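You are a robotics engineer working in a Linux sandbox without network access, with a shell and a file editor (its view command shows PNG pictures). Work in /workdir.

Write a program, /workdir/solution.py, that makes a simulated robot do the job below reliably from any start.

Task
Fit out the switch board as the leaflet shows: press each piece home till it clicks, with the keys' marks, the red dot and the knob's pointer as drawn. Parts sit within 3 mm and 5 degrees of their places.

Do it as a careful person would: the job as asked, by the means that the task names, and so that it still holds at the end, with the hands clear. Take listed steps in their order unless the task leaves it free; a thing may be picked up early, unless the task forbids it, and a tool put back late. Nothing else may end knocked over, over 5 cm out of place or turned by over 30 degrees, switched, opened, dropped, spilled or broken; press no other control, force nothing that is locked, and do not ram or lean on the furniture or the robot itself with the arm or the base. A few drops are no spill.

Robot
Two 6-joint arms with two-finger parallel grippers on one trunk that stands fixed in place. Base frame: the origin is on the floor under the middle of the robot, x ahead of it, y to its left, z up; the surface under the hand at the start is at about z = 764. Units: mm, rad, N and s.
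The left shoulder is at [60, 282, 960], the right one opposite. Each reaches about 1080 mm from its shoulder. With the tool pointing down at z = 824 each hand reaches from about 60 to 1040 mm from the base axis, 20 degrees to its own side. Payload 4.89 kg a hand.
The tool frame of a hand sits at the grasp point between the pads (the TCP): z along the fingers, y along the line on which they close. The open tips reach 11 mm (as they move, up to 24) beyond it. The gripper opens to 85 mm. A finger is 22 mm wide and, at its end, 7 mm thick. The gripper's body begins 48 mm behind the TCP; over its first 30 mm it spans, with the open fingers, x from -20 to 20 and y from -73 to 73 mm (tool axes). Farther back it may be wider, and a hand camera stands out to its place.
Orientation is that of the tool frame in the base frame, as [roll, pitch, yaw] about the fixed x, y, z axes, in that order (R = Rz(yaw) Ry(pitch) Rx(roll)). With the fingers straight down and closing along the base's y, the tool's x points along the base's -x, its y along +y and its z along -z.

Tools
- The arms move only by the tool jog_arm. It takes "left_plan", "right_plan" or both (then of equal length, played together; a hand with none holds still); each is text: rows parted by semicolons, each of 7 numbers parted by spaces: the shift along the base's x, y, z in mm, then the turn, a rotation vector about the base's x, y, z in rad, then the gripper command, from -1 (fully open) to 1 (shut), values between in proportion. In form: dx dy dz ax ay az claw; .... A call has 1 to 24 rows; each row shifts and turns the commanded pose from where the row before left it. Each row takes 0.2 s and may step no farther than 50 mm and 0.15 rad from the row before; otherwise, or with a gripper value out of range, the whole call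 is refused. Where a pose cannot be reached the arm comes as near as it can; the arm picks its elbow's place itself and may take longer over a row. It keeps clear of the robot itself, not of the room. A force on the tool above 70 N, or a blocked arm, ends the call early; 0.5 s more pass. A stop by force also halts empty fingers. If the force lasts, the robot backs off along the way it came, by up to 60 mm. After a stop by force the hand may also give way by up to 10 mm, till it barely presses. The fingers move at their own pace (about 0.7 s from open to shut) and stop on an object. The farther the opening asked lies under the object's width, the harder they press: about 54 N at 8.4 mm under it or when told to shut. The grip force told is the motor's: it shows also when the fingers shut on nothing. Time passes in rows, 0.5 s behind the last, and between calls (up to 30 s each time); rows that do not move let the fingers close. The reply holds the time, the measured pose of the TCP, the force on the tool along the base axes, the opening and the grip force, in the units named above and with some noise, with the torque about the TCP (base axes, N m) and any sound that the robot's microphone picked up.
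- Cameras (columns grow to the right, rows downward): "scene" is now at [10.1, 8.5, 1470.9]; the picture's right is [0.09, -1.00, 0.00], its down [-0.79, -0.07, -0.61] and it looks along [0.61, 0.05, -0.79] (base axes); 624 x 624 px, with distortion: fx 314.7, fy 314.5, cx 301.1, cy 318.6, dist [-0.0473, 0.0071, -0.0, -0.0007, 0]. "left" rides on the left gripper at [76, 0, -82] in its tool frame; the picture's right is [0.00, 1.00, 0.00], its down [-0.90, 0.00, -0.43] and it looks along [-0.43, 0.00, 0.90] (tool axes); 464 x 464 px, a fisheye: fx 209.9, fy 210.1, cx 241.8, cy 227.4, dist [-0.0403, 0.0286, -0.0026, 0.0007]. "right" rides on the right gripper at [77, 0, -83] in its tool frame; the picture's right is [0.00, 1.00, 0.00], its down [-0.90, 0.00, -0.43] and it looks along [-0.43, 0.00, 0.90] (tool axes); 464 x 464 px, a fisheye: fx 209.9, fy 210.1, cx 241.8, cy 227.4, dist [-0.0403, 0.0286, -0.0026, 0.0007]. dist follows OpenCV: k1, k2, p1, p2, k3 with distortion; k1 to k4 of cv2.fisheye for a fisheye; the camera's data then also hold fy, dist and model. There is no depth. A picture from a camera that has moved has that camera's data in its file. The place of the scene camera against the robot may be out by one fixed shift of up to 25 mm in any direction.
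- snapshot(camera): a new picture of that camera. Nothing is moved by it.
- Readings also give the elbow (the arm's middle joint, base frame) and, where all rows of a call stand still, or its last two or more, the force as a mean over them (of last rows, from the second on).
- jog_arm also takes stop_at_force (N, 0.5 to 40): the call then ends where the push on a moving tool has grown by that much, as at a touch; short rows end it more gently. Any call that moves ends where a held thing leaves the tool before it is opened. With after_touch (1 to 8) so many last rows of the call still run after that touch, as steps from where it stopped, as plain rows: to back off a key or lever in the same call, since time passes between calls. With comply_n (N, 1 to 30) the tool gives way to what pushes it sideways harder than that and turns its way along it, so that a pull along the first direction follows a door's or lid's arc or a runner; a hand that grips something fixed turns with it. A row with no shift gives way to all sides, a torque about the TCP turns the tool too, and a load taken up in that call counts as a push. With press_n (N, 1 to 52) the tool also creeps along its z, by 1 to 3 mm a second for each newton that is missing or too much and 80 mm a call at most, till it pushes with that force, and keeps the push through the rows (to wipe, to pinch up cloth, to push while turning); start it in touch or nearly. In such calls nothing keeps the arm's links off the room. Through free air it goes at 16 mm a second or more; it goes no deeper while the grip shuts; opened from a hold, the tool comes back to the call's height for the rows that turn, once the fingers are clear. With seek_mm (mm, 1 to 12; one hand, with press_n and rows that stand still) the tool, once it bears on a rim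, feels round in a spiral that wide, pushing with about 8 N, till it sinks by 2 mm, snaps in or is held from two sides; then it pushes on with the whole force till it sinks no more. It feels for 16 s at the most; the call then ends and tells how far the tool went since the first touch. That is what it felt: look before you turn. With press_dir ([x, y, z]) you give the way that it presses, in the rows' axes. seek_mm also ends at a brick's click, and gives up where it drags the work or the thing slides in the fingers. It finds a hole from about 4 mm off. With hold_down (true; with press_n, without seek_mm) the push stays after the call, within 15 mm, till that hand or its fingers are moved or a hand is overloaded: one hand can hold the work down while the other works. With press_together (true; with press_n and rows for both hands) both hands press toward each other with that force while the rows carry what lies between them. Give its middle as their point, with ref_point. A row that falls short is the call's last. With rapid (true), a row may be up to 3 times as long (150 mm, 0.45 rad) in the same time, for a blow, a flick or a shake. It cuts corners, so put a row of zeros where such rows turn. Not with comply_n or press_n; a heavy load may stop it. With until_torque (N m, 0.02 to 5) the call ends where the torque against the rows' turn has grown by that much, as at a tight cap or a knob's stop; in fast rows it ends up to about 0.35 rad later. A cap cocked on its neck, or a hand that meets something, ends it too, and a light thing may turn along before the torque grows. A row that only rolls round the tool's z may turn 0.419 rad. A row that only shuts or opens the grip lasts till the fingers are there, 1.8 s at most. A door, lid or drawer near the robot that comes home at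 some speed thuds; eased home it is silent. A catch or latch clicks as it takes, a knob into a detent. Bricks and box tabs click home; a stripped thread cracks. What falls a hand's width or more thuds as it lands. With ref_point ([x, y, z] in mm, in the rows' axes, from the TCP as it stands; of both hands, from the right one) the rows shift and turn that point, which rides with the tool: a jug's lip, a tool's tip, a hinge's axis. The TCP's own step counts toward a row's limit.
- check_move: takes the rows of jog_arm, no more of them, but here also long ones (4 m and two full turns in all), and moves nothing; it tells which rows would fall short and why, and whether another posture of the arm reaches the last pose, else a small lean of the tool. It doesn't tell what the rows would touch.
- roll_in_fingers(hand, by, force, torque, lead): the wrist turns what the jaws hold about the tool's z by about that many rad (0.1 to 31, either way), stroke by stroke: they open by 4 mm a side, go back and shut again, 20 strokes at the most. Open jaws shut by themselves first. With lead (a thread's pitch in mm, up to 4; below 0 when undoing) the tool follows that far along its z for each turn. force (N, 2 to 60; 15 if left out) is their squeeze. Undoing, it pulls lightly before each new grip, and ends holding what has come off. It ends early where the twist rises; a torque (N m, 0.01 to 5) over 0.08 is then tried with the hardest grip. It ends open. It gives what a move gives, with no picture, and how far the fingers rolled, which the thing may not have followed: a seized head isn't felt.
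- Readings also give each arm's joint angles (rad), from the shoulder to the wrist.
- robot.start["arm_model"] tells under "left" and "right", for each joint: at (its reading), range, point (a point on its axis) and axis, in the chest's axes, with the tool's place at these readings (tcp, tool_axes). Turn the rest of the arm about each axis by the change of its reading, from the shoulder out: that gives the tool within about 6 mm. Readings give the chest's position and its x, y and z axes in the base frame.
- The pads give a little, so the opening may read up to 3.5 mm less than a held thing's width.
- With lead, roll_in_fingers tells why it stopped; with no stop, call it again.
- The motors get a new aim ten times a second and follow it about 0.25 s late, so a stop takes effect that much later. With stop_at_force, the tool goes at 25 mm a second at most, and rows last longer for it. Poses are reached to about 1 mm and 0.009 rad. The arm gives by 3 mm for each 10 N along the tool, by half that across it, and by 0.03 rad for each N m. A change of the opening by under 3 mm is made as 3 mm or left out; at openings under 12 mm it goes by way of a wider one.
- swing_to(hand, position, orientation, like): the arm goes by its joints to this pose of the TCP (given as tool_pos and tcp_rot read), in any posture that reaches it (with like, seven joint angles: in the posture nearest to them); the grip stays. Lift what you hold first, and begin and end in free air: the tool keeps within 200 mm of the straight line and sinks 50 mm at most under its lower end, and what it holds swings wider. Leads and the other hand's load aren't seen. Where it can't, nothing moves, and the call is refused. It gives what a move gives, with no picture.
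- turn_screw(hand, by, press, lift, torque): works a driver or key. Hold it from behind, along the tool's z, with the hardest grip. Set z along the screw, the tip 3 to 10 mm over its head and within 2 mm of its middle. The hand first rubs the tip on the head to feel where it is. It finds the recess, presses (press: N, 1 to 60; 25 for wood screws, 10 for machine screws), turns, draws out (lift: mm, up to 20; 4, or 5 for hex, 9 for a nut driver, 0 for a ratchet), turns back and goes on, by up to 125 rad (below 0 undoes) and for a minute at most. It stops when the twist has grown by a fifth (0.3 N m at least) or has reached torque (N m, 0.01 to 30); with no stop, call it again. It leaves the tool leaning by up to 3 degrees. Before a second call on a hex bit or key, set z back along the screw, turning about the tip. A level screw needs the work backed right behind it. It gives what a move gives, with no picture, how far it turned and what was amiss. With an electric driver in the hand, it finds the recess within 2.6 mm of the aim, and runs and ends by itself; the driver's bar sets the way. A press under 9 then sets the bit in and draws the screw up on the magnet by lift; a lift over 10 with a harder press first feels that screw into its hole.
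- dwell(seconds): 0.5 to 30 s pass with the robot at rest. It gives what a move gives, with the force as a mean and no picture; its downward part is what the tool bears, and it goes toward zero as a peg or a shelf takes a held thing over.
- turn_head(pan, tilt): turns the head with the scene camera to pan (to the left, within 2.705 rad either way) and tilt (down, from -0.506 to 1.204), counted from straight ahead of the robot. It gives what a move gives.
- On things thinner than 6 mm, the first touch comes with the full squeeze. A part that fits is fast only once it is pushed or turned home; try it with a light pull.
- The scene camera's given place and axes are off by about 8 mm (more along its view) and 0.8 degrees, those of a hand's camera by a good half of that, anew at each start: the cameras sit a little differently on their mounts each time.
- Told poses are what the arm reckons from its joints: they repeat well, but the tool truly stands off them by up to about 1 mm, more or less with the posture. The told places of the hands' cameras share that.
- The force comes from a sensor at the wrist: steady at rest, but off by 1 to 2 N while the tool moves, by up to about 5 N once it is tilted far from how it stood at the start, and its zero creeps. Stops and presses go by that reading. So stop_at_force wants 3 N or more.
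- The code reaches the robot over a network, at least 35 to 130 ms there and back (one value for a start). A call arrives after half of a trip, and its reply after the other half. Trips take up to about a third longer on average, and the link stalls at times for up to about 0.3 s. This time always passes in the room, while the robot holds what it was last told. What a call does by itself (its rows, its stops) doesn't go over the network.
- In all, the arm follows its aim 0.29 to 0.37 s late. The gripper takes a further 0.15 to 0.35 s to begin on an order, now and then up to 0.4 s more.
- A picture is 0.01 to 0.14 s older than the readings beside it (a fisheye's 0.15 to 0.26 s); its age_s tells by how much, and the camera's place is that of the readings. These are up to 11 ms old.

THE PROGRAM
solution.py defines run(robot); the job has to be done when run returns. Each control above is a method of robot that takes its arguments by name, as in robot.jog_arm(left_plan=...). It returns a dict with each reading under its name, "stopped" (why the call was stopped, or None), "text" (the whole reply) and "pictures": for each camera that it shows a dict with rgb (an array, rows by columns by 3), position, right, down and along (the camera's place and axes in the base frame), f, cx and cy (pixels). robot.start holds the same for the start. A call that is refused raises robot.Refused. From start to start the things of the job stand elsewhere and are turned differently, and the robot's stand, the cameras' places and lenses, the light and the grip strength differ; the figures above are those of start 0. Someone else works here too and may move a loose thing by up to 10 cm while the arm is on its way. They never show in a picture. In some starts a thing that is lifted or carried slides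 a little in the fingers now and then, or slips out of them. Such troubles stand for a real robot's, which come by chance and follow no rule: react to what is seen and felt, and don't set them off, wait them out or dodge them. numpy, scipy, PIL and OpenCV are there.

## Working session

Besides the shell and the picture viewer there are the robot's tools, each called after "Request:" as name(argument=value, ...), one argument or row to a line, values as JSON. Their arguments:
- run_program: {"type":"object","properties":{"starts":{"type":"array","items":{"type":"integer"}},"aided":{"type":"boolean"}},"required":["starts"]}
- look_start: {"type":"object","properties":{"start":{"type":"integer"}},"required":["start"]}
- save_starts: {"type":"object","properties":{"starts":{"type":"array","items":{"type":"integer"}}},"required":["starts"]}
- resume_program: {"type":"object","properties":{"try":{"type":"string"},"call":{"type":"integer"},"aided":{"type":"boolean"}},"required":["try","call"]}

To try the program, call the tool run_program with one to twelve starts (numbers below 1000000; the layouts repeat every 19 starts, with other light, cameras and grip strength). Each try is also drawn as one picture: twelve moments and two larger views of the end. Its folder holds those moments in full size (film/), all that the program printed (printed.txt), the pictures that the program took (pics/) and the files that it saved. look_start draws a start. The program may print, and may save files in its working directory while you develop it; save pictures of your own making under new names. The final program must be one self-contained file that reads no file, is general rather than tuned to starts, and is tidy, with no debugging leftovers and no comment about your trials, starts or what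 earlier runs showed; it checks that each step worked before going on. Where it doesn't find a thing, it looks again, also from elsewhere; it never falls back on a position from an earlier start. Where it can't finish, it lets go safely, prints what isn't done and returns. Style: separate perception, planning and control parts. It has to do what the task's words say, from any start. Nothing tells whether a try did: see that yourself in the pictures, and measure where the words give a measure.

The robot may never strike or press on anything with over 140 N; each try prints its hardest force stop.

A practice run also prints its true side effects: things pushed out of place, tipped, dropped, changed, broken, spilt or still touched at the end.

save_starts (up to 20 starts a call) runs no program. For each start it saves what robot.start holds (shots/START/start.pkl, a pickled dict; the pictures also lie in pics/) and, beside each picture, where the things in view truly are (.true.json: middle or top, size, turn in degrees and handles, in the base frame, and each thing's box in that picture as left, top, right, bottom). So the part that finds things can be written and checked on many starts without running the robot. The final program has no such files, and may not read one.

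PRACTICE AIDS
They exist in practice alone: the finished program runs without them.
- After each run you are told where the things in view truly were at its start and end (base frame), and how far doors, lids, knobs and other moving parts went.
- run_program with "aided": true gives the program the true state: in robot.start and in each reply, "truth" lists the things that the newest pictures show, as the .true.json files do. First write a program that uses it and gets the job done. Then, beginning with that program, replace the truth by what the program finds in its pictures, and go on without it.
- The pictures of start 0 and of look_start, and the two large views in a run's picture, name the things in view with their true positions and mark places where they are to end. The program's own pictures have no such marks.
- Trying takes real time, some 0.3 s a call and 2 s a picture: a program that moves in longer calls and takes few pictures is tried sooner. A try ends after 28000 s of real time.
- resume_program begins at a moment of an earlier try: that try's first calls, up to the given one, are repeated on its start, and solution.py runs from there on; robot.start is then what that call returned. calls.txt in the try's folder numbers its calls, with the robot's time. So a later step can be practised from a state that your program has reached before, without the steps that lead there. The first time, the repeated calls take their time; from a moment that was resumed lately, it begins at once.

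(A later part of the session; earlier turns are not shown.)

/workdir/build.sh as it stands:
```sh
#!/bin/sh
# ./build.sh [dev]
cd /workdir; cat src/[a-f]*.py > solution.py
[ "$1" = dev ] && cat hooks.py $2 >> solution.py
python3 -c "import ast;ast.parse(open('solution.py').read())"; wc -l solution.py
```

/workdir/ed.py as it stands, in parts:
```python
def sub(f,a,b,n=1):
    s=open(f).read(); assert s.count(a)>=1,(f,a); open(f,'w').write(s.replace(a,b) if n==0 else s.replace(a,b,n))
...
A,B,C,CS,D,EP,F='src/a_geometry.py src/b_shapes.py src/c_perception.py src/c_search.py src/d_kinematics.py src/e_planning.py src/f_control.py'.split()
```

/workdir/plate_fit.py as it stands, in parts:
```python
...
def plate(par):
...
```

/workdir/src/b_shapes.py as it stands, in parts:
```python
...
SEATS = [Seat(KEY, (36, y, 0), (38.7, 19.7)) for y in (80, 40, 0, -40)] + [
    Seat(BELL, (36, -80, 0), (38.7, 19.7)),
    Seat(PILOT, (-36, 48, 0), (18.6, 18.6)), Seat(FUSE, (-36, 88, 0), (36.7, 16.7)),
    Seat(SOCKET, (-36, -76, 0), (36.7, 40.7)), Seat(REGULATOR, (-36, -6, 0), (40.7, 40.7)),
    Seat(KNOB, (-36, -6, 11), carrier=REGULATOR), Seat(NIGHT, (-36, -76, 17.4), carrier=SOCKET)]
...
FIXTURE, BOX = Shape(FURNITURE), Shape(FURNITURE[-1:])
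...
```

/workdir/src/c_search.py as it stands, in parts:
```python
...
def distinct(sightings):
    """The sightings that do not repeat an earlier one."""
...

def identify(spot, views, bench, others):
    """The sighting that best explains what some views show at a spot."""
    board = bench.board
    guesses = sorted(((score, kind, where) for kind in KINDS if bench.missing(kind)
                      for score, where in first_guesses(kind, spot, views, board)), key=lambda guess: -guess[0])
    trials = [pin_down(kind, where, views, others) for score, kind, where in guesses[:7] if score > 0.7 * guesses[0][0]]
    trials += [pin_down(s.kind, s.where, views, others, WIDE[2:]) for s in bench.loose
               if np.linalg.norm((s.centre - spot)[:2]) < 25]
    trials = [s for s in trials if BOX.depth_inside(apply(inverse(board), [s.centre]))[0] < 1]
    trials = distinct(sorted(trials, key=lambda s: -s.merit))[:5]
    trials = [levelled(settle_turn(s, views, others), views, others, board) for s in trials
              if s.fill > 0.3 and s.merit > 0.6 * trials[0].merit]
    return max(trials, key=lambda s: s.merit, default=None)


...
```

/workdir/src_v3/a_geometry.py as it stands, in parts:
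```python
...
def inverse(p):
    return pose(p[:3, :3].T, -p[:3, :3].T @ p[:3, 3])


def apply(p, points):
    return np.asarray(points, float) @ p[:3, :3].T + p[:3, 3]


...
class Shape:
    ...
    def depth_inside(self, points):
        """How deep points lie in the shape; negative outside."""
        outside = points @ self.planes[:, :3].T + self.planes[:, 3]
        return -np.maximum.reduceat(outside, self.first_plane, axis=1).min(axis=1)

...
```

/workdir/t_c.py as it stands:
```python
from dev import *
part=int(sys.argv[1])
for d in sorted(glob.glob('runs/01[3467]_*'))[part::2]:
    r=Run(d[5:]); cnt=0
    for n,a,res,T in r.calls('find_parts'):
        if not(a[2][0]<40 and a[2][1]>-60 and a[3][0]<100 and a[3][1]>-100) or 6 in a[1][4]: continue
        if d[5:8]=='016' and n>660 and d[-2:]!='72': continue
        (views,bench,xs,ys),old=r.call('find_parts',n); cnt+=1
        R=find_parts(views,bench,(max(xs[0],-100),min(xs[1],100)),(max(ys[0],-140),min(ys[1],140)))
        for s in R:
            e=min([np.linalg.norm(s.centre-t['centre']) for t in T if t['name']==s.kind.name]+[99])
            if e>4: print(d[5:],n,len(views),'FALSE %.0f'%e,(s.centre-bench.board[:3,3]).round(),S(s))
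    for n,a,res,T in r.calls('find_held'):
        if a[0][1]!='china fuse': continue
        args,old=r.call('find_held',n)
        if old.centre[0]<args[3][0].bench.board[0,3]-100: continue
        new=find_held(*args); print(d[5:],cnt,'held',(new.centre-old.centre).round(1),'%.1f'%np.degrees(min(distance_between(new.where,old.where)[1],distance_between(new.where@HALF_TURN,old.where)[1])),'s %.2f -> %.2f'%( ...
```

```bash
cd /workdir && cat src/f_control.py | head -520
```

```text
# =============================================================================
# Control
# =============================================================================

STILL = np.zeros(6)


class Setback(Exception):
    """A step did not come off; a spot tells where things may have changed by that."""

    def __init__(self, reason, spot=None):
        super().__init__(reason)
        self.spot = spot


class Rig:
    """The robot with its newest readings."""

    def __init__(self, robot):
        self.robot, self.readings = robot, robot.start
        self.clicks = 0        # parts heard to click home, less those heard to pop out
        self.hands = [Hand(self, "left"), Hand(self, "right")]

    def call(self, control, **arguments):
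        try:
            self.readings = getattr(self.robot, control)(**arguments)
        except self.robot.Refused as refusal:
            raise Setback(f"a move was refused: {refusal}") from None
        heard = " ".join(line for line in self.readings["text"].splitlines() if line.startswith("heard"))
        self.clicks += heard.count("snap") + heard.count("click") - heard.count("pop")
        return self.readings["stopped"]

    def picture(self, camera):
        return self.robot.snapshot(camera=camera)["pictures"][camera]


class Hand:
    """One arm with its gripper and its camera."""

    def __init__(self, rig, side):
        self.rig, self.side = rig, side
        self.sign = 1 if side == "left" else -1
        self.arm = Kinematics(rig.robot.start, side)
        self.claw = -1.0
        self.mount = None      # how the camera truly sits against its told place
        self.hold = None

    @property
    def other(self):
        return self.rig.hands[self.side == "left"]

    @property
    def tool(self):
        readings = self.rig.readings
        return pose(Rotation.from_euler("xyz", readings[f"{self.side}_tcp_rot"]).as_matrix(),
                    readings[f"{self.side}_tool_pos"])

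    @property
    def gap(self):
        return self.rig.readings[f"{self.side}_finger_gap"]

    @property
    def load(self):
        """The held part's shape and pose."""
        return self.hold.kind.shape, self.tool @ inverse(self.hold.grip)

    def play(self, steps, **options):
        plan = "; ".join(" ".join(f"{value:.5f}" for value in (*step, self.claw)) for step in steps)
        return self.rig.call("jog_arm", **{f"{self.side}_plan": plan}, **options)

    def jog(self, steps, **options):
        """Play rows of shifts and turns; tells why they were stopped, if they were."""
        for first in range(0, len(steps), 24):
            stopped = self.play(steps[first:first + 24], **options)
            if stopped and "left the tool" in stopped:
                self.rig.call("dwell", seconds=1.0)
            for hand in self.rig.hands:
                if hand.hold is not None and hand.gap < 8:
                    hand.hold = None
                    raise Setback("the part slipped out of the fingers", hand.tool[:3, 3])
            if stopped:
                return stopped
        return None

    def follow(self, path, pace=48.0, **options):
        """Go through some poses in rows that are as long as the pace allows."""
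        steps, last, limit = [], path[0], np.array([pace, 0.145])
        for here, ahead in zip(path[1:], path[2:] + [None]):
            if ahead is None or np.any(distance_between(last, ahead) > limit):
                count = int(np.max(distance_between(last, here) / limit)) + 1
                steps += [offset_between(last, here) / count] * count
                last = here
        return self.jog(steps + [STILL] * 2, **options)

    def move(self, goal, pace=48.0, level=None):
        """Go straight to a pose through free air, on the way no lower than a level."""
        for _ in range(3):
            path = self.arm.path(self.tool, goal)
            if level is not None:
                path[1:-1] = [self.raised(tool, level - 3) for tool in path[1:-1]]
            stopped = self.follow(path, pace)
            shift, angle = distance_between(self.tool, goal)
            if shift < 3 and angle < 0.03:
                return
            if stopped and "force" in stopped:
                break
        raise Setback(f"the {self.side} hand did not get where it was sent")

    def feel(self, goal, force=5.0):
        """Go slowly toward a pose; tells whether a touch ended that."""
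        return bool(self.follow(self.arm.path(self.tool, goal), 4.0, stop_at_force=force))

    def creep(self, goal):
        """Go to a pose among things, so slowly that a touch does no harm."""
        if self.feel(goal, 8.0):
            raise Setback(f"something was in the {self.side} hand's way", self.tool[:3, 3])

    def raised(self, tool, level):
        """A pose moved up till the hand and its load are above a level."""
        points = hand_points(whole(self.gap))
        if self.hold is not None:
            points = np.vstack([points, apply(inverse(self.hold.grip), self.hold.kind.shape.corners)])
        return shifted(tool, max(level - tool[2, 3] - (points @ tool[2, :3]).min(), 0) * Z)

    def travel(self, goal, level):
        """Go up to a level, across, and down to a pose."""
        start, end = self.raised(self.tool, level), self.raised(goal, level)
        if start[2, 3] > self.tool[2, 3] + 4:
            self.move(start, 30.0)
        if end[2, 3] > goal[2, 3] + 4:
            self.move(end, level=level)
            self.creep(goal)
        else:
            self.move(goal, level=level)

    def park(self, level):
        """Go out of the way, by the joints if there is no straight way."""
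        home = pose(DOWN, (430, 440 * self.sign, 1000))
        if distance_between(self.tool, home)[0] > 10:
            try:
                self.travel(home, level)
            except Setback:
                self.rig.call("swing_to", hand=self.side, position=home[:3, 3].tolist(), orientation=[np.pi, 0, np.pi],
                              like=list(self.rig.robot.start[f"{self.side}_joint angles"]))

    def open(self, gap=85.0):
        self.hold, claw = None, float(np.clip(1 - gap / 42.6, -1, 1))
        if claw != self.claw:
            self.claw = claw
            self.jog([STILL])

    def shut(self):
        if self.claw < 1:
            self.claw = 1.0
            self.jog([STILL])

    def press(self, force, **options):
        """Push straight down with a force."""
        return self.jog([STILL] * 5, press_n=force, press_dir=[0, 0, -1], **options)

    def ease_off(self):
        """End a push in two steps, so as not to pull."""
        self.press(12)
        self.press(2)

    def look(self):
        return View(self.rig.picture(self.side), self.mount,
                    [(hand_shape(whole(hand.gap)), hand.tool) for hand in (self, self.other)])


class Scout:
    """Moves the cameras about and keeps what is known of the bench up to date."""

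    FIRST_LOOKS = ((70, 60), (70, 170), (70, 280), (-170, 280), (-170, 170), (-170, 60))
    SECOND_LOOKS = ((50, 80), (120, 170), (50, 280), (-100, 170), (-220, 280), (-220, 80))
    WIDE_LOOKS = ((110, 40), (110, 200), (190, 300), (110, 380), (-60, 380), (-60, 220), (-260, 380), (-260, 210),
                  (-260, 50))

    def __init__(self, rig):
        self.rig, self.hands = rig, rig.hands
        self.bench = None
        self.phase = 0.0       # turns the ring of viewpoints, so that no second look repeats the first

    @property
    def level(self):
        return TABLE_HEIGHT + 130 if self.bench is None else self.bench.safe_level

    def nearest_hand(self, spot):
        return self.hands[int(spot[1] < 0)]

    def look(self, hand):
        view = hand.look()
        weigh_colours(view, self.bench)
        return view

    def views_from(self, hand, tools):
        """Pictures taken with open fingers at those tool poses that there are."""
        hand.other.park(self.level)
        hand.open()
        views = []
        for tool in tools:
            if tool is not None:
                hand.travel(tool, self.level)
                views.append(self.look(hand))
        return views

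    def overviews(self, hand, places, height=185):
        return self.views_from(hand, [overview(self.bench, hand.arm, (x, y, height)) for x, y in places])

    # ----- the board

    def sight_bench(self):
        """Find the board and the leaflet roughly with the scene camera, turning the head if need be."""
        for aim in (None, (0.0, 0.9), (0.4, 0.8), (-0.4, 0.8)):
            if aim is not None:
                self.rig.call("turn_head", pan=aim[0], tilt=aim[1])
            view = View(self.rig.picture("scene"))
            board, match = spot_board(view, (700, 0, TABLE_HEIGHT - TABLE_LEVEL), 300, np.radians(np.arange(-30, 31, 2)))
            if match > 0.45:
                return Bench(board, spot_leaflet(view, board))
        raise Setback("the switch board is not to be seen")

    def calibrate(self, hand):
        """Look at the bare plate from several sides to learn how the camera sits; gives the board's pose."""
        board, views = self.bench.board, []
        for view in self.overviews(hand, [(-50, 0)], 240):
            board = spot_board(view, board[:3, 3], 90, yaw_of(board) + np.radians(np.arange(-6, 7, 2)))[0]
        for distance in (175, 200, 160):
            tools = [hand.raised(tool, self.level + 5) for tool in calibration_poses(board, distance, hand.sign)]
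            views += self.views_from(hand, [tool for tool in tools if hand.arm.joints_for(tool) is not None])
            result = calibrate(views, board)
            if result is not None and result[2] < 0.4:
                hand.mount = result[0]
                return result[1]
        raise Setback(f"the {hand.side} camera does not make out the cover plate")

    def prepare(self):
        """Find the board, set up both hand cameras and take stock of the parts."""
        for hand in self.hands:
            hand.park(self.level)
        self.bench = bench = self.sight_bench()
        behind, views = inverse(bench.board) @ bench.leaflet, []
        for hand in self.hands:
            bench.board = self.calibrate(hand)
            bench.leaflet = bench.board @ behind
            views += self.overviews(hand, np.multiply(self.FIRST_LOOKS, (1, hand.sign)))
        self.take_stock(views, (-270, 220), (-350, 350))

    def find_board_again(self):
        bench = self.bench
        for hand in self.hands:
            for view in self.overviews(hand, [(-40, 0)], 200):
                board = track_board(view, bench.board, bench.parts())
                if board is None:
                    yaws = yaw_of(bench.board) + np.radians(np.arange(-30, 31, 2))
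                    board = track_board(view, spot_board(view, bench.board[:3, 3], 130, yaws)[0], [])
                if board is not None:
                    bench.board = board
                    return
        raise Setback("the switch board is not to be found")

    # ----- the loose parts

    def take_stock(self, views, xs, ys):
        """Replace what is known of the loose parts in a region of the board's frame by what views show."""
        bench = self.bench
        found = find_parts(views, bench, xs, ys)
        for old in bench.loose:
            x, y, _ = apply(inverse(bench.board), old.centre)
            inside = xs[0] + 15 < x < xs[1] - 15 and ys[0] + 15 < y < ys[1] - 15
            looked_at = inside and len(views_of(old.centre, views, bench.screens(old))) > 1
            if not looked_at and not overlaps(old, [s.body for s in found]):
                found.append(old)
        bench.loose = found

    def take_stock_near(self, views, spot, reach):
        x, y, _ = apply(inverse(self.bench.board), spot)
        self.take_stock(views, (x - reach, x + reach), (y - reach, y + reach))

    def look_closely(self, hand, tool, spot):
        """Take stock next to a spot from two sides of a tool pose; gives the views."""
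        views = self.views_from(hand, viewpoints(self.bench, hand.arm, tool, spot, self.phase))
        self.take_stock_near(views, spot, 75)
        return views

    def look_around(self, spot):
        """Take stock of the surroundings of a spot."""
        corners = [apply(inverse(self.bench.board), spot) + 85 * turn((self.phase + (k + 0.5) * np.pi / 2) * Z) @ X
                   for k in range(4)]
        self.take_stock_near(self.overviews(self.nearest_hand(spot), [c[:2] for c in corners], 165), spot, 150)

    def search(self, wide):
        """Look the table over again."""
        places = np.add(self.WIDE_LOOKS if wide else self.SECOND_LOOKS, 25 * turn(3 * self.phase * Z)[0, :2])
        views = [view for hand in self.hands for view in self.overviews(hand, places * (1, hand.sign))]
        self.take_stock(views, (-420, 340) if wide else (-340, 260), (-480, 480) if wide else (-400, 400))

    # ----- a part at its seat

    def post_lookout(self, hand, body, tools):
        """Bring the other hand's camera to where it sees a part under this hand from the side."""
        other = hand.other
        tool = lookout(self.bench, other.arm, body, tools, hand.gap)
        if tool is None or distance_between(other.tool, tool)[0] > 15:
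            other.park(self.level)
            if tool is not None:
                other.shut()
                other.travel(tool, self.level)

    def inspect(self, hand, body):
        """Views of a part over the plate from both hands; the plate brings the two cameras into line."""
        bench, (own, side) = self.bench, (hand.look(), hand.other.look())
        board = track_board(own, bench.board, bench.parts() + [body])
        if board is None:
            raise Setback("the switch board has moved")
        bench.board, from_side = board, track_board(side, board, bench.parts() + [body])
        if from_side is not None:
            side.pose = board @ inverse(from_side) @ side.pose
        for view in (own, side):
            weigh_colours(view, bench)
        return [own, side]

    def height_in_seat(self, hand, seat):
        """How far above home a part stands in a seat under a hand; None if it is not there as it should be."""
        views = self.inspect(hand, (seat.kind.shape, self.bench.seat_pose(seat)))
        home, others = self.bench.seat_pose(seat), [(FIXTURE, self.bench.board)] + [s.body for s in self.bench.fitted]
        seen = find_seated(seat.kind, home, views, others, hand.hold is not None)
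        return None if seen is None else seen.where[2, 3] - home[2, 3]

    def look_at_seat(self, seat):
        """Bring both cameras to a seat; gives the hand that is above it."""
        home, level = self.bench.seat_pose(seat), self.bench.level_over(seat)
        hand = self.nearest_hand(home[:3, 3])
        hand.other.park(level)
        hand.open()
        hand.travel(hand.raised(pose(DOWN, home[:3, 3]), level + 10), level)
        self.post_lookout(hand, (seat.kind.shape, home), [hand.tool])
        return hand


class Fitter:
    """Fills one seat: fetches a part, turns it upright and presses it home."""

    ATTEMPTS = 8
    PRESSES = (24, 33, 42, 52)

    def __init__(self, scout, seat):
        self.scout, self.rig, self.bench = scout, scout.rig, scout.bench
        self.seat, self.kind = seat, seat.kind
        self.clicks = self.rig.clicks      # the count before this part was brought to its seat
        self.spurned = []                  # tool poses at which a pick has failed
        self.doubts = []                   # places at which a second look was called for
        self.planner = None

    @property
    def clicked(self):
        return self.rig.clicks > self.clicks

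    @property
    def home(self):
        return self.bench.seat_pose(self.seat)

    def hand_of(self, arm):
        return next(hand for hand in self.rig.hands if hand.arm is arm)

    def travel(self, hand, goal):
        hand.travel(goal, self.bench.safe_level)

    def park(self, hand):
        hand.park(self.bench.safe_level)

    # ----- taking a part up

    def second_doubt(self, sighting):
        """Note a doubt about a part; tells whether there has been one at the same place before."""
        self.doubts.append(sighting.centre)
        return any(np.linalg.norm(sighting.centre - place) < 2.5 for place in self.doubts[:-1])

    def candidates(self):
        """The likeliest sightings of this kind of part, as many as are missing."""
        sightings = sorted((s for s in self.bench.loose if s.kind is self.kind), key=lambda s: -s.fitness)
        return sightings[:self.bench.missing(self.kind)]

    def choose(self):
        """The part that is the easiest to take, or one that lies on the plate, and the way to take it."""
        for wide in (False, True):
            if not self.candidates():
                self.scout.search(wide)
        if not self.candidates():
            raise Setback("it is not to be seen")
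        plans = [(s, self.planner.pick(s)) for s in self.candidates()]
        if all(move is None for _, move in plans):
            hemmed_in = plans[0][0]
            if self.second_doubt(hemmed_in):
                self.drag_clear(hemmed_in)
            raise Setback("there is no room to grip it", hemmed_in.centre)
        return min(((s, move) for s, move in plans if move is not None),
                   key=lambda plan: plan[1].cost - 10 * (plan[0].centre[2] > self.bench.board[2, 3] - 2))

    def drag_clear(self, sighting):
        """Rest the shut finger tips on a part and draw it away from what hems it in."""
        plan = way_out(self.bench, self.planner.arms, sighting)
        if plan is not None:
            arm, tool, shift = plan
            hand = self.hand_of(arm)
            self.park(hand.other)
            self.park(hand)
            hand.shut()
            self.travel(hand, shifted(tool, 12 * Z))
            if hand.feel(shifted(tool, -8 * Z), 4.0):
                hand.jog([np.r_[shift / 12, 0, 0, 0]] * 12, press_n=6, press_dir=[0, 0, -1], comply_n=12)

    def take_up(self):
        """Pick up a part; gives the hand that holds it."""
        bench, (sighting, move) = self.bench, self.choose()
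        spot = sighting.centre
        views = self.scout.look_closely(self.hand_of(move.arm), drawn_back(move.tool, bench.safe_level), spot)
        near = [s for s in bench.loose if s.kind is self.kind and np.linalg.norm(s.centre - spot) < 60]
        if not near:
            raise Setback("it is not where it was", spot)
        sighting = min(near, key=lambda s: np.linalg.norm(s.centre - spot))
        for _ in range(3):
            move = self.planner.pick(sighting, move)
            if move is None:
                raise Setback("there is no room to grip it")
            hand = self.hand_of(move.arm)
            self.park(hand.other)
            self.travel(hand, drawn_back(move.tool, bench.safe_level))
            hand.open(move.opening)
            hand.creep(backed(move.tool, 45))
            views.append(self.scout.look(hand))
            if not still_there(sighting, views[-1], bench.screens(sighting)) and not self.second_doubt(sighting):
                raise Setback("it has moved", sighting.centre)
            before, sighting.where = sighting.where, refine(sighting, views[-3:], bench)
            shift, angle = distance_between(before, sighting.where)
            if shift < 2.5 and angle < 0.1:
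                break
        self.spurned.append(sighting.where @ move.hold.grip)
        self.grip(hand, sighting.where, move.hold)
        bench.loose.remove(sighting)
        hand.move(shifted(hand.tool, 20 * Z), 8.0)
        hand.move(drawn_back(hand.tool, bench.safe_level + 25), 25.0)
        return hand

    def grip(self, hand, where, hold):
        """Close on a part from just behind the hold, and check by the opening that the jaws have it."""
        goal, opening = where @ hold.grip, hand.gap
        hand.creep(backed(goal, 32))
        touched = hand.feel(goal) and distance_between(hand.tool, goal)[0] > 3
        if not touched:
            hand.shut()
            if -4.5 - 25 * hold.skew < hand.gap - hold.width < 3 + 15 * hold.skew:
                hand.hold = hold.closed(inverse(where) @ hand.tool, hand.gap)
                return
            hand.open(max(opening, hand.gap + 6))
        hand.move(backed(goal, 60), 15.0)
        raise Setback("a finger met something on the way" if touched else "the jaws did not close on it as planned")

    def check_hold(self, hand, views):
        """Learn from views how the part now sits between the jaws."""
        seen = find_held(self.kind, hand.load[1], hand.tool, views, self.bench.screens())
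        if seen.support < 0.3:
            raise Setback("it is not to be made out between the jaws")
        hand.hold = Hold(self.kind, inverse(seen.where) @ hand.tool, hand.gap, hand.hold.firmness)

    # ----- turning it upright

    def hand_over(self, giver):
        """Pass the part to the other hand; gives that hand."""
        taker, move = giver.other, self.planner.hand_over(giver.arm, giver.hold)
        for _ in range(3):
            if move is None:
                raise Setback("the other hand cannot take it")
            self.park(taker)
            taker.open(move.opening)
            self.travel(giver, move.giver_tool)
            self.travel(taker, backed(move.tool, 60))
            self.check_hold(giver, [self.scout.look(giver), self.scout.look(taker)])
            move, where = self.planner.hand_over(giver.arm, giver.hold, preferred=move), giver.load[1]
            if move is not None and distance_between(where @ move.hold.grip, taker.tool)[1] < 0.45:
                taker.open(move.opening)
                self.grip(taker, where, move.hold)
                giver.open(giver.gap + 12)
                giver.move(backed(giver.tool, 60), 15.0)
                return taker
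        raise Setback("it does not stay put in the fingers")

    def lay_down(self, hand):
        """Lay the held part on the table in front of the board; gives the place."""
        goal = resting_place(self.bench, hand.arm, hand.hold)
        with suppress(Setback):
            self.park(hand.other)
            self.travel(hand, hand.raised(hand.tool if goal is None else goal, self.bench.safe_level))
        if hand.hold is None:
            return hand.tool[:3, 3]
        hand.feel(shifted(hand.tool, (TABLE_HEIGHT - 15 - hand.tool[2, 3]) * Z), 4.0)
        spot = apply(hand.load[1], self.kind.shape.centre)
        hand.move(shifted(hand.tool, 1.5 * Z))
        hand.open(hand.gap + 14)
        hand.move(backed(hand.tool, 50), 15.0)
        return spot

    # ----- fitting it

    def line_up(self, hand):
        """Hold the part above its seat and see how it sits; gives the tool's pose with the part home, if there is one."""
        move = self.planner.insertion(hand.arm, hand.hold, 6.0, hand.tool)
        for _ in range(4):
            if move is None:
                break
            planned, hover = move.tool, hand.raised(move.tool, self.bench.safe_level)
            shift, angle = distance_between(hand.tool, hover)
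            if shift > 20 or angle > 0.15:
                self.park(hand.other)
            self.travel(hand, hover)
            self.scout.post_lookout(hand, hand.load, [hover, planned])
            self.check_hold(hand, self.scout.inspect(hand, hand.load))
            move = self.planner.insertion(hand.arm, hand.hold, 6.0, hand.tool)
```

```bash
cd /workdir && cat src/f_control.py | tail -n +521
```

```text
            if move is not None and np.all(distance_between(move.tool, planned) < np.array([6, 0.1])):
                return move.tool
        return None

    def enter(self, hand, goal, seek):
        """Lower the held part into its seat, perhaps feeling round for the opening; tells whether it went in."""
        def sunk():
            return self.clicked or hand.tool[2, 3] - goal[2, 3] < self.kind.depth / 2

        hand.creep(shifted(goal, (self.kind.depth + 6) * Z))
        hand.feel(goal, 4.0)
        if not sunk():
            hand.press(self.PRESSES[0], comply_n=3)
        if not sunk() and seek:
            hand.press(2)
            hand.press(self.PRESSES[0], seek_mm=4)
        return sunk()

    def press_home(self, hand, clicks, give):
        """Press harder and harder till there is one click more than a given count, giving way to the sides."""
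        for force in self.PRESSES:
            if self.rig.clicks <= clicks:
                hand.press(force, comply_n=give)

    def insert(self, hand):
        """Put the held part into its seat and let go of it; tells whether the hold suited that."""
        for seek in (False, False, True):
            goal = self.line_up(hand)
            if goal is None:
                return False
            self.clicks = self.rig.clicks
            entered = self.enter(hand, goal, seek)
            if entered:
                self.press_home(hand, self.clicks, 6)
            hand.ease_off()
            if self.clicked or entered and self.scout.height_in_seat(hand, self.seat) is not None:
                self.bench.loose.append(Sighting(self.kind, self.home))
                hand.open(hand.gap + 7)
                hand.move(hand.raised(hand.tool, self.bench.safe_level + 10), 15.0)
                hand.open()
                return True
            hand.move(hand.raised(hand.tool, self.bench.safe_level), 8.0)
        raise Setback("it does not go into its seat")

    def push_in(self, hand, height):
        """Press a part that stands in its seat with the shut finger tips."""
        top = apply(self.home, (self.kind.push_at, 0, height + self.kind.shape.corners[:, 2].max()))
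        tools = [pose(turn(yaw * Z) @ DOWN, top + finger_reach(0) * Z) for yaw in (0, np.pi / 2, -np.pi / 2)]
        tool = next((tool for tool in tools if hand.arm.joints_for(shifted(tool, 40 * Z)) is not None), None)
        if tool is None:
            raise Setback("its seat is out of reach")
        level = self.bench.level_over(self.seat)
        self.park(hand.other)
        hand.move(hand.raised(hand.tool, level + 15))
        hand.shut()
        hand.travel(shifted(tool, 10 * Z), level)
        clicks = self.rig.clicks
        hand.feel(shifted(tool, -20 * Z), 4.0)
        self.press_home(hand, clicks, 3)
        if self.rig.clicks <= clicks and not self.clicked:
            hand.jog([np.r_[-Z, 0, 0, 0]] * 3)
        hand.ease_off()
        hand.move(hand.raised(hand.tool, level), 15.0)

    def make_sure(self, hand):
        """See whether the part stands in its seat, and push it home if it stands proud or has not clicked."""
        for pushes in range(3):
            height = self.scout.height_in_seat(hand, self.seat)
            if height is None:
                return False
            if height < 1.3 and (self.clicked or pushes) or height < 2.6 and self.clicked and pushes:
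                return True
            self.push_in(hand, height)
            hand = self.scout.look_at_seat(self.seat)
        raise Setback("it does not click home", self.home[:3, 3])

    def attempt(self):
        self.planner = Planner(self.bench, [hand.arm for hand in self.rig.hands], self.seat, self.spurned)
        hand = self.take_up()
        for _ in range(4):
            if self.insert(hand):
                if not self.make_sure(hand):
                    raise Setback("it did not stay in its seat", self.home[:3, 3])
                return
            hand = self.hand_over(hand)
        raise Setback("it cannot be turned upright")

    def free_hands(self):
        """Park the empty hands and lay down what is held; gives the places where parts were laid."""
        for hand in self.rig.hands:
            if hand.hold is None:
                self.park(hand)
        return [self.lay_down(hand) for hand in self.rig.hands if hand.hold is not None]

    def recover(self, spot):
        """Take stock after a setback; tells whether the part has turned out to be in its seat."""
        self.scout.phase += 0.4
        spots = self.free_hands() + ([] if spot is None else [spot])
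        self.scout.find_board_again()
        for place in spots:
            self.scout.look_around(place)
        at_seat = spot is not None and np.linalg.norm((spot - self.home[:3, 3])[:2]) < 30
        return at_seat and self.make_sure(self.scout.look_at_seat(self.seat))

    def fill(self):
        """Fill the seat, with fresh attempts after setbacks; gives the last setback if all fail."""
        setback = None
        for _ in range(self.ATTEMPTS):
            try:
                if setback is None or not self.recover(setback.spot):
                    self.attempt()
                self.bench.note_filled(self.seat)
                return None
            except Setback as trouble:
                setback = trouble
        with suppress(Setback):
            self.free_hands()
        return setback


def fit_out(scout, troubles):
    """Go through the leaflet's steps, then once more through those that are left; notes what stood in the way."""
    for seat in SEATS + SEATS:
        if seat.carrier is not None and scout.bench.missing(seat.carrier):
            troubles[seat] = f"the {seat.carrier.name} is not in"
        elif seat not in scout.bench.filled:
            troubles[seat] = Fitter(scout, seat).fill()


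def run(robot):
    scout, troubles = Scout(Rig(robot)), {}
    try:
        scout.prepare()
        fit_out(scout, troubles)
        for hand in scout.hands:
            hand.park(scout.level)
    except Setback as setback:
        troubles = {seat: troubles.get(seat, setback) for seat in SEATS}
    for seat, trouble in troubles.items():
        if trouble is not None:
            print(f"Not done: the {seat.kind.name} at {seat.position[:2]} on the plate, as {trouble}.")
```

```bash
cd /workdir && cat ed.py && cat src/b_shapes.py && cat hook_drop.py
```

```text
def sub(f,a,b,n=1):
    s=open(f).read(); assert s.count(a)>=1,(f,a); open(f,'w').write(s.replace(a,b) if n==0 else s.replace(a,b,n))
def cut(f,a,b,new=''):
    s=open(f).read(); i=s.index(a); j=s.index(b,i) if b else len(s); open(f,'w').write(s[:i]+new+s[j:])
A,B,C,CS,D,EP,F='src/a_geometry.py src/b_shapes.py src/c_perception.py src/c_search.py src/d_kinematics.py src/e_planning.py src/f_control.py'.split()


# =============================================================================
# The things of the job
# =============================================================================

(WHITE, DARK, BLUE, CREAM, RED, CHROME, GREY, BRASS, GREEN, MINT,
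 WOOD, WALNUT, CLOTH, PLATE, PIT) = range(15)
UNKNOWN = -1

# How each colour looks from deep shade to glare, and how much its two hue values scatter.
PALETTE = {
    WHITE: (0.018, 0.024, [(60, 56, 48), (101, 97, 87), (166, 166, 157), (207, 208, 198), (280, 281, 277)]),
    DARK: (0.045, 0.05, [(4, 2, 1), (10, 6, 4), (20, 16, 12), (32, 31, 30), (100, 99, 97)]),
    BLUE: (0.12, 0.09, [(10, 16, 27), (21, 36, 62), (47, 82, 133), (85, 107, 146), (130, 147, 178)]),
    CREAM: (0.018, 0.028, [(47, 37, 23), (80, 69, 51), (147, 139, 115), (183, 175, 147),
                           (220, 211, 186), (290, 285, 270)]),
    RED: (0.17, 0.06, [(54, 11, 5), (87, 18, 13), (140, 35, 30), (163, 63, 59), (200, 125, 122)]),
    CHROME: (0.08, 0.09, [(33, 20, 7), (75, 58, 43), (105, 99, 92), (181, 173, 169)]),
    GREY: (0.018, 0.02, [(36, 33, 27), (85, 85, 81), (116, 120, 116), (151, 155, 153), (185, 189, 188)]),
    BRASS: (0.06, 0.18, [(46, 31, 6), (73, 59, 22), (144, 120, 58), (178, 160, 88)]),
    GREEN: (0.13, 0.055, [(17, 28, 10), (33, 73, 36), (55, 131, 71), (69, 140, 82), (105, 159, 116)]),
    MINT: (0.05, 0.03, [(50, 68, 43), (73, 112, 74), (120, 181, 126), (158, 211, 166)]),
    WOOD: (0.02, 0.035, [(42, 30, 19), (80, 61, 42), (120, 92, 64), (150, 119, 87)]),
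    WALNUT: (0.036, 0.055, [(28, 16, 6), (51, 35, 22), (77, 56, 41), (122, 98, 81)]),
    CLOTH: (0.011, 0.013, [(75, 64, 61), (121, 108, 105), (161, 149, 146), (235, 221, 219)]),
    PLATE: (0.009, 0.015, [(105, 99, 79), (163, 157, 131), (232, 226, 199), (262, 257, 232)]),
    PIT: (0.022, 0.04, [(30, 27, 18), (65, 60, 47), (151, 145, 121)])}
# The usual look of the large surfaces, and how well each tells the colour of the light.
MIDDLE_TONES = {WOOD: ((114, 87, 60), 0.3), WALNUT: ((88.5, 65, 48), 0.03), CLOTH: ((174.3, 160.7, 158.5), 1.0),
                PLATE: ((186, 179.3, 151.3), 0.6)}

# The board's frame lies in the middle of its cover plate: x toward the keys'
# row, y to the left.  Heights of the surfaces around it, in that frame:
TABLE_LEVEL, WOOD_LEVEL, TRAY_LEVEL = -48.0, -40.0, -34.0
TABLE_HEIGHT = 764.0


def wedge(section, width, colour):
    """A prism along y with a given (x, z) section."""
    return Solid([(x, y, z) for x, z in section for y in (-width / 2, width / 2)], colour)


def disc(radius, level, colour, centre):
    return lathe([(radius, level), (radius, level + 0.05)], colour, centre, 12)


def rocker_switch(colour, mark):
    return [box(38, 19, (-16, 0), DARK, 0.8), box(44, 24, (0, 11), colour, 0.8),
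            wedge([(-17, 11), (-17, 12.2), (0, 13.2), (0, 11)], 17, colour),
            wedge([(17, 11), (16.6, 17.8), (0, 13.2), (0, 11)], 17, colour), mark]


@dataclass(eq=False)
class Kind:
    """A sort of part.  Its frame sits on its seating face, turned as the leaflet shows it."""
    name: str
    shape: Shape
    symmetry: int            # how many turns about z look alike; 0 if all do
    depth: float = 16.0      # how far it goes from first touching its seat
    round: bool = False
    marks: int = 0           # how many of its solids, from the last, are marks on a face
    push_at: float = 0.0     # the x at which flat finger tips bear on its middle and not on a raised end


KEY = Kind("piano switch", Shape(rocker_switch(WHITE, box((-14.2, -9.2), 11, (12.7, 12.75), RED))),
           1, marks=1, push_at=-10.0)
BELL = Kind("bell push", Shape(rocker_switch(BLUE, disc(5, 13, WHITE, (-9, 0)))), 1, marks=1, push_at=-10.0)
FUSE = Kind("china fuse", Shape([
    box(36, 16, (-16, 0), CREAM, 0.3), box(44, 22, (0, 5.3), CREAM, 0.8), box(33.5, 13, (3, 21), CREAM, 2.5),
    box((18, 18.2), 8, (-13, -4), BRASS), box((-18.2, -18), 8, (-13, -4), BRASS)]), 2, marks=2)
PILOT = Kind("pilot lamp", Shape([
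    lathe([(7.2, -16), (9, -13), (9, 0)], DARK), lathe([(12.3, 0), (12.3, 3.3)], CHROME),
    lathe([(10.5, 3), (10.5, 11), (8.8, 16), (5.1, 19.2), (1, 19.9)], RED)]), 0, round=True)
REGULATOR = Kind("fan regulator", Shape([
    box(40, 40, (-16, 0), DARK, 0.5), box(46, 46, (0, 11), GREY, 0.5),
    box(5, 8, (11, 22), BRASS), disc(2.3, 11, RED, (17.8, 0))]), 1, marks=1)
SOCKET = Kind("two-pin socket", Shape([
    box(36, 40, (-16, 0), DARK, 0.5), box(46, 46, (0, 17), WHITE, 0.5),
    disc(2.8, 17, DARK, (0, 9.5)), disc(2.8, 17, DARK, (0, -9.5))]), 2, marks=2)
KNOB = Kind("fan knob", Shape([
    lathe([(13.1, 0), (11.9, 17.5)], DARK),
    box((0.5, 11.9), 3.5, (17.9, 17.95), WHITE)]), 1, 11.0, round=True, marks=1)
NIGHT = Kind("night lamp", Shape([
    box(24, 34, (0, 18), GREEN, 2), lathe([(7, 18), (11.3, 23), (13.3, 30), (11.3, 38), (6.5, 44)], MINT),
    *[lathe([(1, -15), (2.4, -12), (2.4, 0)], BRASS, (0, y), 10) for y in (-9.5, 9.5)]]), 2, 15.0)
KINDS = (KEY, BELL, PILOT, FUSE, SOCKET, REGULATOR, KNOB, NIGHT)


@dataclass(eq=False)
class Seat:
    """A place on the board, with the length and width of its opening."""
    kind: Kind
    position: tuple
    opening: tuple = None
    carrier: Kind = None


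# In the order of the leaflet's steps.
SEATS = [Seat(KEY, (36, y, 0), (38.7, 19.7)) for y in (80, 40, 0, -40)] + [
    Seat(BELL, (36, -80, 0), (38.7, 19.7)),
    Seat(PILOT, (-36, 48, 0), (18.6, 18.6)), Seat(FUSE, (-36, 88, 0), (36.7, 16.7)),
    Seat(SOCKET, (-36, -76, 0), (36.7, 40.7)), Seat(REGULATOR, (-36, -6, 0), (40.7, 40.7)),
    Seat(KNOB, (-36, -6, 11), carrier=REGULATOR), Seat(NIGHT, (-36, -76, 17.4), carrier=SOCKET)]


def opening_of(seat):
    (x, y, _), (length, width) = seat.position, seat.opening
    if seat.kind.symmetry == 0:
        return lathe([(length / 2, 0), (length / 2, 0.05)], PIT, (x, y))
    return box((x - length / 2, x + length / 2), (y - width / 2, y + width / 2), (0, 0.05), PIT)


COVER = Shape([box(146, 226, (-0.05, 0), PLATE)] + [opening_of(s) for s in SEATS if s.opening], 4.0)

# What the parts stand on and between, from the lowest to the highest.
FURNITURE = [box(330, 700, (TABLE_LEVEL, WOOD_LEVEL), WOOD),
             box((-127, 110), (160, 320), (WOOD_LEVEL, TRAY_LEVEL), WALNUT),
             box((-54, 16), (-320, -170), (WOOD_LEVEL, TRAY_LEVEL), WALNUT),
             box((60, 100), (-275, -215), (WOOD_LEVEL, -24), WALNUT),
             *[box(sorted((58 * i, 90 * i)), sorted((88 * j, 131 * j)), (WOOD_LEVEL, -28), WALNUT)
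               for i in (-1, 1) for j in (-1, 1)],
             box(156, 236, (WOOD_LEVEL, -0.1), WALNUT)]

FIXTURE, BOX = Shape(FURNITURE), Shape(FURNITURE[-1:])
TABLE_TOP = box((-410, 370), 1000, (TABLE_LEVEL - 150, TABLE_LEVEL), CLOTH)
GROUND = Shape([box(2000, 2000, (-200, TABLE_LEVEL), CLOTH), *FURNITURE])
# The leaflet leans on a stand behind the board.  Its shape has a margin all round.
LEAFLET_WIDTH = 420.0
LEAFLET = Shape([wedge([(189, TABLE_LEVEL), (320, 220), (350, 220), (410, TABLE_LEVEL)], LEAFLET_WIDTH + 26, UNKNOWN)])
# Beside the parts board lie tools and cloths, which the hands had better keep away from.
SIDELINES = Shape([box(700, ys, (TABLE_LEVEL, 25), CLOTH) for ys in ((-900, -400), (400, 900))])

CAMERA_IN_TOOL = np.array([76.0, 0.0, -82.0])


def finger_reach(gap):
    """How far the finger tips stand beyond the tool's point at an opening."""
    return np.sqrt(57.5 ** 2 - (gap / 2 - 5.6) ** 2) - 33.3


@lru_cache(maxsize=None)
def hand_shape(gap):
    """The gripper in its tool frame, at an opening in whole mm."""
    half, tip = gap / 2, finger_reach(gap)
    elbow = -87 + 14 * (1 - gap / 85)
    sections = [(11, [(half, tip), (half + 7, tip), (half + 12, tip - 8), (half + 14, tip - 38), (half, tip - 38)]),
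                (14, [(half + 1, tip - 38), (half + 15, tip - 36), (half + 31, tip - 46), (half + 31, tip - 56),
                      (half + 2, tip - 50)]),
                (19.5, [(7, -76), (17, -83), (half + 14, tip - 47), (half + 8, tip - 38), (half + 1, tip - 43)]),
                (14, [(half + 19, tip - 51), (half + 32, tip - 51), (69, elbow - 5), (38, elbow - 5)])]
    solids = [Solid([(x, side * y, z) for y, z in section for x in (-width, width)], DARK)
              for width, section in sections for side in (-1, 1)]
    palm = Solid([(i * x, j * y, z) for x, y, z in ((20, 28, -48), (22, 40, -72), (32, 40, -97))
                  for i in (-1, 1) for j in (-1, 1)], DARK)
    return Shape(solids + [palm], 4.0)


WRIST = Shape([lathe([(42, -280), (42, -95)], DARK, sides=10), box((30, 94), 48, (-116, -78), DARK),
               box((-58, -30), 60, (-122, -78), DARK)], 12.0)


@lru_cache(maxsize=None)
def hand_points(gap):
    """Points all over the gripper, its camera and the wrist, at an opening in whole mm."""
    gripper = hand_shape(gap)
    near = gripper.skin[:, 2] > finger_reach(gap) - 25
    return np.vstack([gripper.skin[near], gripper.skin[~near][::4], gripper.corners, WRIST.skin]).astype(np.float32)


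def whole(gap):
    return int(round(np.clip(gap, 0, 85)))
# drop parts on purpose, once each, at different moments
DONE=set()
def drop(hand,key):
    if key not in DONE:
        DONE.add(key); P('DROP',key); hold=hand.hold; hand.open(hand.gap+15); hand.shut(); hand.hold=hold; hand.jog([STILL]*2)
_ch=Fitter.check_hold
def ch(self,hand,views):
    i=SEATS.index(self.seat); over=hand.tool[0,3]>self.bench.board[0,3]-100
    if over==((i+int(abs(self.bench.board[0,3]))//50)%2==0): drop(hand,i)
    _ch(self,hand,views)
Fitter.check_hold=ch
```

```bash
cd /workdir && cp -r src src_v4 && python3 - <<'E'
from ed import *
sub(CS,'''def identify(spot, views, bench, others):''','''def sunk_in_box(sighting, board):
    """Whether a sighting lies deeper in the switch box than a part can, in a seat or on the plate."""
    centre = apply(inverse(board), sighting.centre)
    in_seat = any(np.linalg.norm((centre - seat.position)[:2]) < 10 for seat in SEATS)
    return BOX.depth_inside(centre[None])[0] > (1 if in_seat else -4)


def identify(spot, views, bench, others):''')
sub(CS,'''    trials = [s for s in trials if BOX.depth_inside(apply(inverse(board), [s.centre]))[0] < 1]
    trials = distinct(sorted(trials, key=lambda s: -s.merit))[:5]''','''    trials = distinct(sorted((s for s in trials if not sunk_in_box(s, board)), key=lambda s: -s.merit))[:5]''')
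E
./build.sh dev; cat dev.py | head -50; (timeout 550 python3 t_c.py 0 > o0.txt 2>&1 &  timeout 550 python3 t_c.py 1 > o1.txt 2>&1; wait); grep -h FALSE o0.txt o1.txt; grep -c held o0.txt o1.txt; tail -3 o0.txt o1.txt
```

```text
2490 solution.py
import os; os.environ['OMP_NUM_THREADS']=os.environ['OPENBLAS_NUM_THREADS']='1'
import glob, json, pickle, time, sys
for f in sorted(glob.glob('/workdir/src/[a-f]*.py')): exec(compile(open(f).read(),f,'exec'))
np.set_printoptions(suppress=True,precision=3,linewidth=200,legacy='1.25')
from camlib import save, grid
RUNS=[19,21,22,23,26,27,30,32,35,36]; KN={k.name:k for k in KINDS}
def crop(view,p,size=75,n=200,draw=()):
    p=np.array(p,float); z=unit(p-view.eye); x=unit(view.pose[:3,0]-z*(z@view.pose[:3,0])); y=np.cross(z,x)
    t=(np.arange(n)+.5)*size/n-size/2
    im=(np.clip(view.sample(view.image,view.project(p+t[None,:,None]*x+t[:,None,None]*y),cv2.INTER_CUBIC),0,1)*255).astype(np.uint8).copy()
    for shape,T in draw:
        P=apply(T,shape.visible_edges(apply(inverse(T),view.eye))[0]); d=P-view.eye; Q=view.eye+d*(np.linalg.norm(p-view.eye)/(d@z))[:,None]-p
        for q in Q: cv2.circle(im,(int(((q@x+size/2)*n/size-.5)*16),int(((q@y+size/2)*n/size-.5)*16)),10,(255,0,255),-1,cv2.LINE_AA,4)
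    return im
class Run:
    def __init__(s,name):
        s.dir=glob.glob(f'/workdir/runs/{name}')[0]; s.log=pickle.load(open(s.dir+'/log.pkl','rb')); s.cache={}
        s.files=sorted((f[:-4] for f in glob.glob(s.dir+'/pics/*t.png') if '/000_' not in f),key=lambda f:int(f.split('/')[-1].split('_')[0]))
    def view(s,i):
        if i not in s.cache:
            e=s.log['views'][i]; f=s.files[i]; assert f.endswith(e['side']); pic=json.load(open(f+'.json')); pic['rgb']=cv2.imread(f+'.png')[...,::-1]
            v=View(pic,e['mount'],[(hand_shape(whole(g)),t) for g,t in e['hands']]); v.tag=i; v.call=e['call']; v.bench=s.unpack(e['bench'])
            if 'pose' in e: v.pose=e['pose']
            weigh_colours(v,v.bench)
            if len(s.cache)>30: s.cache.pop(next(iter(s.cache)))
            s.cache[i]=v
        return s.cache[i]
    def at(s,call): return s.view(next(i for i,e in enumerate(s.log['views']) if e['call']==call))
    def unpack(s,x):
        if isinstance(x,tuple) and isinstance(x[0],str):
            if x[0]=='view': return s.view(x[1])
            if x[0]=='kind': return KN[x[1]]
            if x[0]=='shape': return KN[x[1]].shape if x[1] in KN else globals()[x[1]]
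            if x[0]=='sighting': return Sighting(KN[x[1]],x[2].copy())
            if x[0]=='bench':
                b=Bench(x[1],x[2]); b.loose=s.unpack(x[3]); b.filled=[SEATS[i] for i in x[4]]; return b
        if isinstance(x,list): return [s.unpack(y) for y in x]
        return x
    def call(s,name,n):
        c=next(c for c in s.log['calls'] if c[0]==name and c[1]==n); return s.unpack(c[2]),s.unpack(c[3])
    def calls(s,name): return [(c[1],c[2],c[3],c[4]) for c in s.log['calls'] if c[0]==name]
    @property
    def arms(s): return [Kinematics(s.log['start'],x) for x in('left','right')]
def S(s): return 'None' if s is None else f"{s.kind.name} {s.centre} tilt{np.degrees(angle_between(s.where[:3,2],Z)):.0f} yaw{np.degrees(yaw_of(s.where)):.0f} m{s.merit:.0f} f{s.fill:.2f} s{s.support:.2f} l{s.leak:.2f} k{s.marked:.2f}"
def full(v): return (v.image*255).astype(np.uint8)
import copy
def evid(v,colour):
    w=copy.copy(v); e=(v.evidence[colour] if np.isscalar(colour) else v.evidence[list(colour)].max(0)).astype(np.float32); w.image=np.dstack([np.clip(e/2,0,1),np.clip(e/2,0,1)*.8,np.clip(-e/2,0,1)]); return w
LEAF={0:-24,1:42,2:15,3:-6,4:105,5:60,6:25,7:36,8:36,9:39,10:0,11:6,12:33,13:51,14:21,15:51,16:-85,17:30,18:36}
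def survey(s):
016_start64 101 2 FALSE 5 [27. 74. 17.] piano switch [669.549  43.511 828.882] tilt65 yaw177 m1128 f1.59 s0.49 l0.02 k0.00
o0.txt:16
o1.txt:14tail: option used in invalid context -- 3
```

```bash
cd /workdir && ./build.sh dev hook_drop.py
```

```text
2501 solution.py
```

Request:
run_program(
  starts=[64,67],
  aided=true,
)

```text
start 64: the program ran to its end; ended at 1792 s after 906 calls; force stops 0; side effects: none; picture: runs/018_start64/film.png
truly, at the start (base frame, mm): piano switch middle [779.0, 269.0, 784.0], turned 8.0 degrees; piano switch middle [798.0, 165.0, 784.0], turned 6.0 degrees; piano switch middle [786.0, 91.0, 784.0], turned 155.0 degrees; piano switch middle [623.0, 265.0, 789.0], turned 90.0 degrees; bell push middle [623.0, 210.0, 789.0], turned -90.0 degrees; china fuse middle [469.0, 11.0, 780.0], turned 180.0 degrees; pilot lamp middle [424.0, 190.0, 777.0], turned 39.0 degrees; fan regulator middle [816.0, -253.0, 790.0], turned -111.0 degrees; two-pin socket middle [505.0, -289.0, 788.0], turned 24.0 degrees; fan knob middle [469.0, -187.0, 778.0], turned -70.0 degrees; night lamp middle [559.0, -220.0, 784.0], turned -83.0 degrees; switch board middle [643.0, -30.0, 792.0], turned -90.0 degrees; switch parts board middle [643.0, -30.0, 776.0], turned -90.0 degrees; blue cloth middle [800.0, 445.0, 776.0], its own corners [[755.0, 493.0, 767.0], [751.0, 484.0, 773.0], [735.0, 474.0, 773.0], [753.0, 492.0, 785.0]], 29% lying open
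truly, at the end (base frame, mm): piano switch middle [679.0, 10.0, 813.0], turned -90.0 degrees; piano switch middle [679.0, -70.0, 813.0], turned -90.0 degrees; piano switch middle [679.0, -30.0, 813.0], turned -89.0 degrees; piano switch middle [679.0, 50.0, 813.0], turned -89.0 degrees; bell push middle [679.0, -110.0, 813.0], turned -90.0 degrees; china fuse middle [607.0, 58.0, 815.0], turned 90.0 degrees; pilot lamp middle [607.0, 18.0, 814.0], turned 59.0 degrees; fan regulator middle [607.0, -36.0, 815.0], turned -90.0 degrees; two-pin socket middle [607.0, -106.0, 813.0], turned 90.0 degrees; fan knob middle [607.0, -36.0, 832.0], turned -89.0 degrees; night lamp middle [607.0, -106.0, 844.0], turned 90.0 degrees; right tool box catch middle [638.0, -677.0, 896.0], turned to 0.0 degrees (shut 0.0, open 100.0); rubber mallet middle [660.0, -500.0, 793.0], turned 6.0 degrees; clear screwdriver middle [583.0, 753.0, 770.0], turned -87.0 degrees; yellow t-shirt middle [362.0, -800.0, 786.0], its own corners (two of the hem, then the upper outer ends) [[311.0, -823.0, 767.0], [366.0, -794.0, 766.0], [394.0, -862.0, 765.0], [318.0, -685.0, 765.0]], the middle of its top edge [407.0, -765.0, 766.0], 22% lying open; blue cloth middle [800.0, 445.0, 776.0], its own corners [[755.0, 493.0, 767.0], [751.0, 484.0, 773.0], [735.0, 474.0, 773.0], [753.0, 492.0, 785.0]], 29% lying open
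truly, parts that move: right tool box catch turns from 0 (shut) to 100 (open) degrees: 0 at the start, 0 to 0 on the way, 0 at the end; spray bottle trigger turns from 0 (shut) to 20 (open) degrees: -0 at the start, -0 to -0 on the way, -0 at the end

start 67: the program ran to its end; ended at 1851 s after 913 calls; force stops 0; side effects: none; picture: runs/018_start67/film.png
truly, at the start (base frame, mm): piano switch middle [872.0, 313.0, 784.0], turned -2.0 degrees; piano switch middle [818.0, 260.0, 789.0], turned 90.0 degrees; piano switch middle [856.0, 45.0, 784.0], turned 163.0 degrees; piano switch middle [723.0, 315.0, 789.0], turned 90.0 degrees; bell push middle [723.0, 260.0, 789.0], turned -90.0 degrees; china fuse middle [602.0, 6.0, 783.0], turned 127.0 degrees; pilot lamp middle [601.0, 298.0, 784.0], turned 127.0 degrees; fan regulator middle [852.0, -283.0, 791.0], turned 154.0 degrees; two-pin socket middle [648.0, -272.0, 788.0], turned 153.0 degrees; fan knob middle [592.0, -113.0, 781.0], turned -150.0 degrees; night lamp middle [653.0, -158.0, 784.0], turned 145.0 degrees; rubber mallet middle [760.0, -450.0, 793.0], turned 6.0 degrees; right tool box catch middle [738.0, -627.0, 896.0], turned to 0.0 degrees (shut 0.0, open 100.0); blue cloth middle [900.0, 495.0, 776.0], its own corners [[855.0, 543.0, 767.0], [851.0, 534.0, 773.0], [835.0, 524.0, 773.0], [853.0, 542.0, 785.0]], 29% lying open; switch board middle [743.0, 20.0, 792.0], turned -90.0 degrees; switch parts board middle [743.0, 20.0, 776.0], turned -90.0 degrees
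truly, at the end (base frame, mm): piano switch middle [778.0, 20.0, 813.0], turned -90.0 degrees; piano switch middle [778.0, 60.0, 813.0], turned -90.0 degrees; piano switch middle [778.0, -20.0, 813.0], turned -90.0 degrees; piano switch middle [778.0, 100.0, 813.0], turned -90.0 degrees; bell push middle [778.0, -60.0, 813.0], turned -90.0 degrees; china fuse middle [706.0, 108.0, 815.0], turned 90.0 degrees; pilot lamp middle [706.0, 68.0, 814.0], turned 84.0 degrees; fan regulator middle [706.0, 14.0, 815.0], turned -90.0 degrees; two-pin socket middle [706.0, -56.0, 813.0], turned 90.0 degrees; fan knob middle [706.0, 14.0, 832.0], turned -88.0 degrees; night lamp middle [706.0, -55.0, 844.0], turned 90.0 degrees; right tool box catch middle [738.0, -627.0, 896.0], turned to 0.0 degrees (shut 0.0, open 100.0); yellow t-shirt middle [462.0, -750.0, 786.0], its own corners (two of the hem, then the upper outer ends) [[411.0, -773.0, 767.0], [466.0, -744.0, 766.0], [494.0, -812.0, 765.0], [418.0, -635.0, 765.0]], the middle of its top edge [507.0, -715.0, 766.0], 22% lying open
truly, parts that move: right tool box catch turns from 0 (shut) to 100 (open) degrees: 0 at the start, 0 to 0 on the way, 0 at the end; spray bottle trigger turns from 0 (shut) to 20 (open) degrees: -0 at the start, -0 to -0 on the way, -0 at the end
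```

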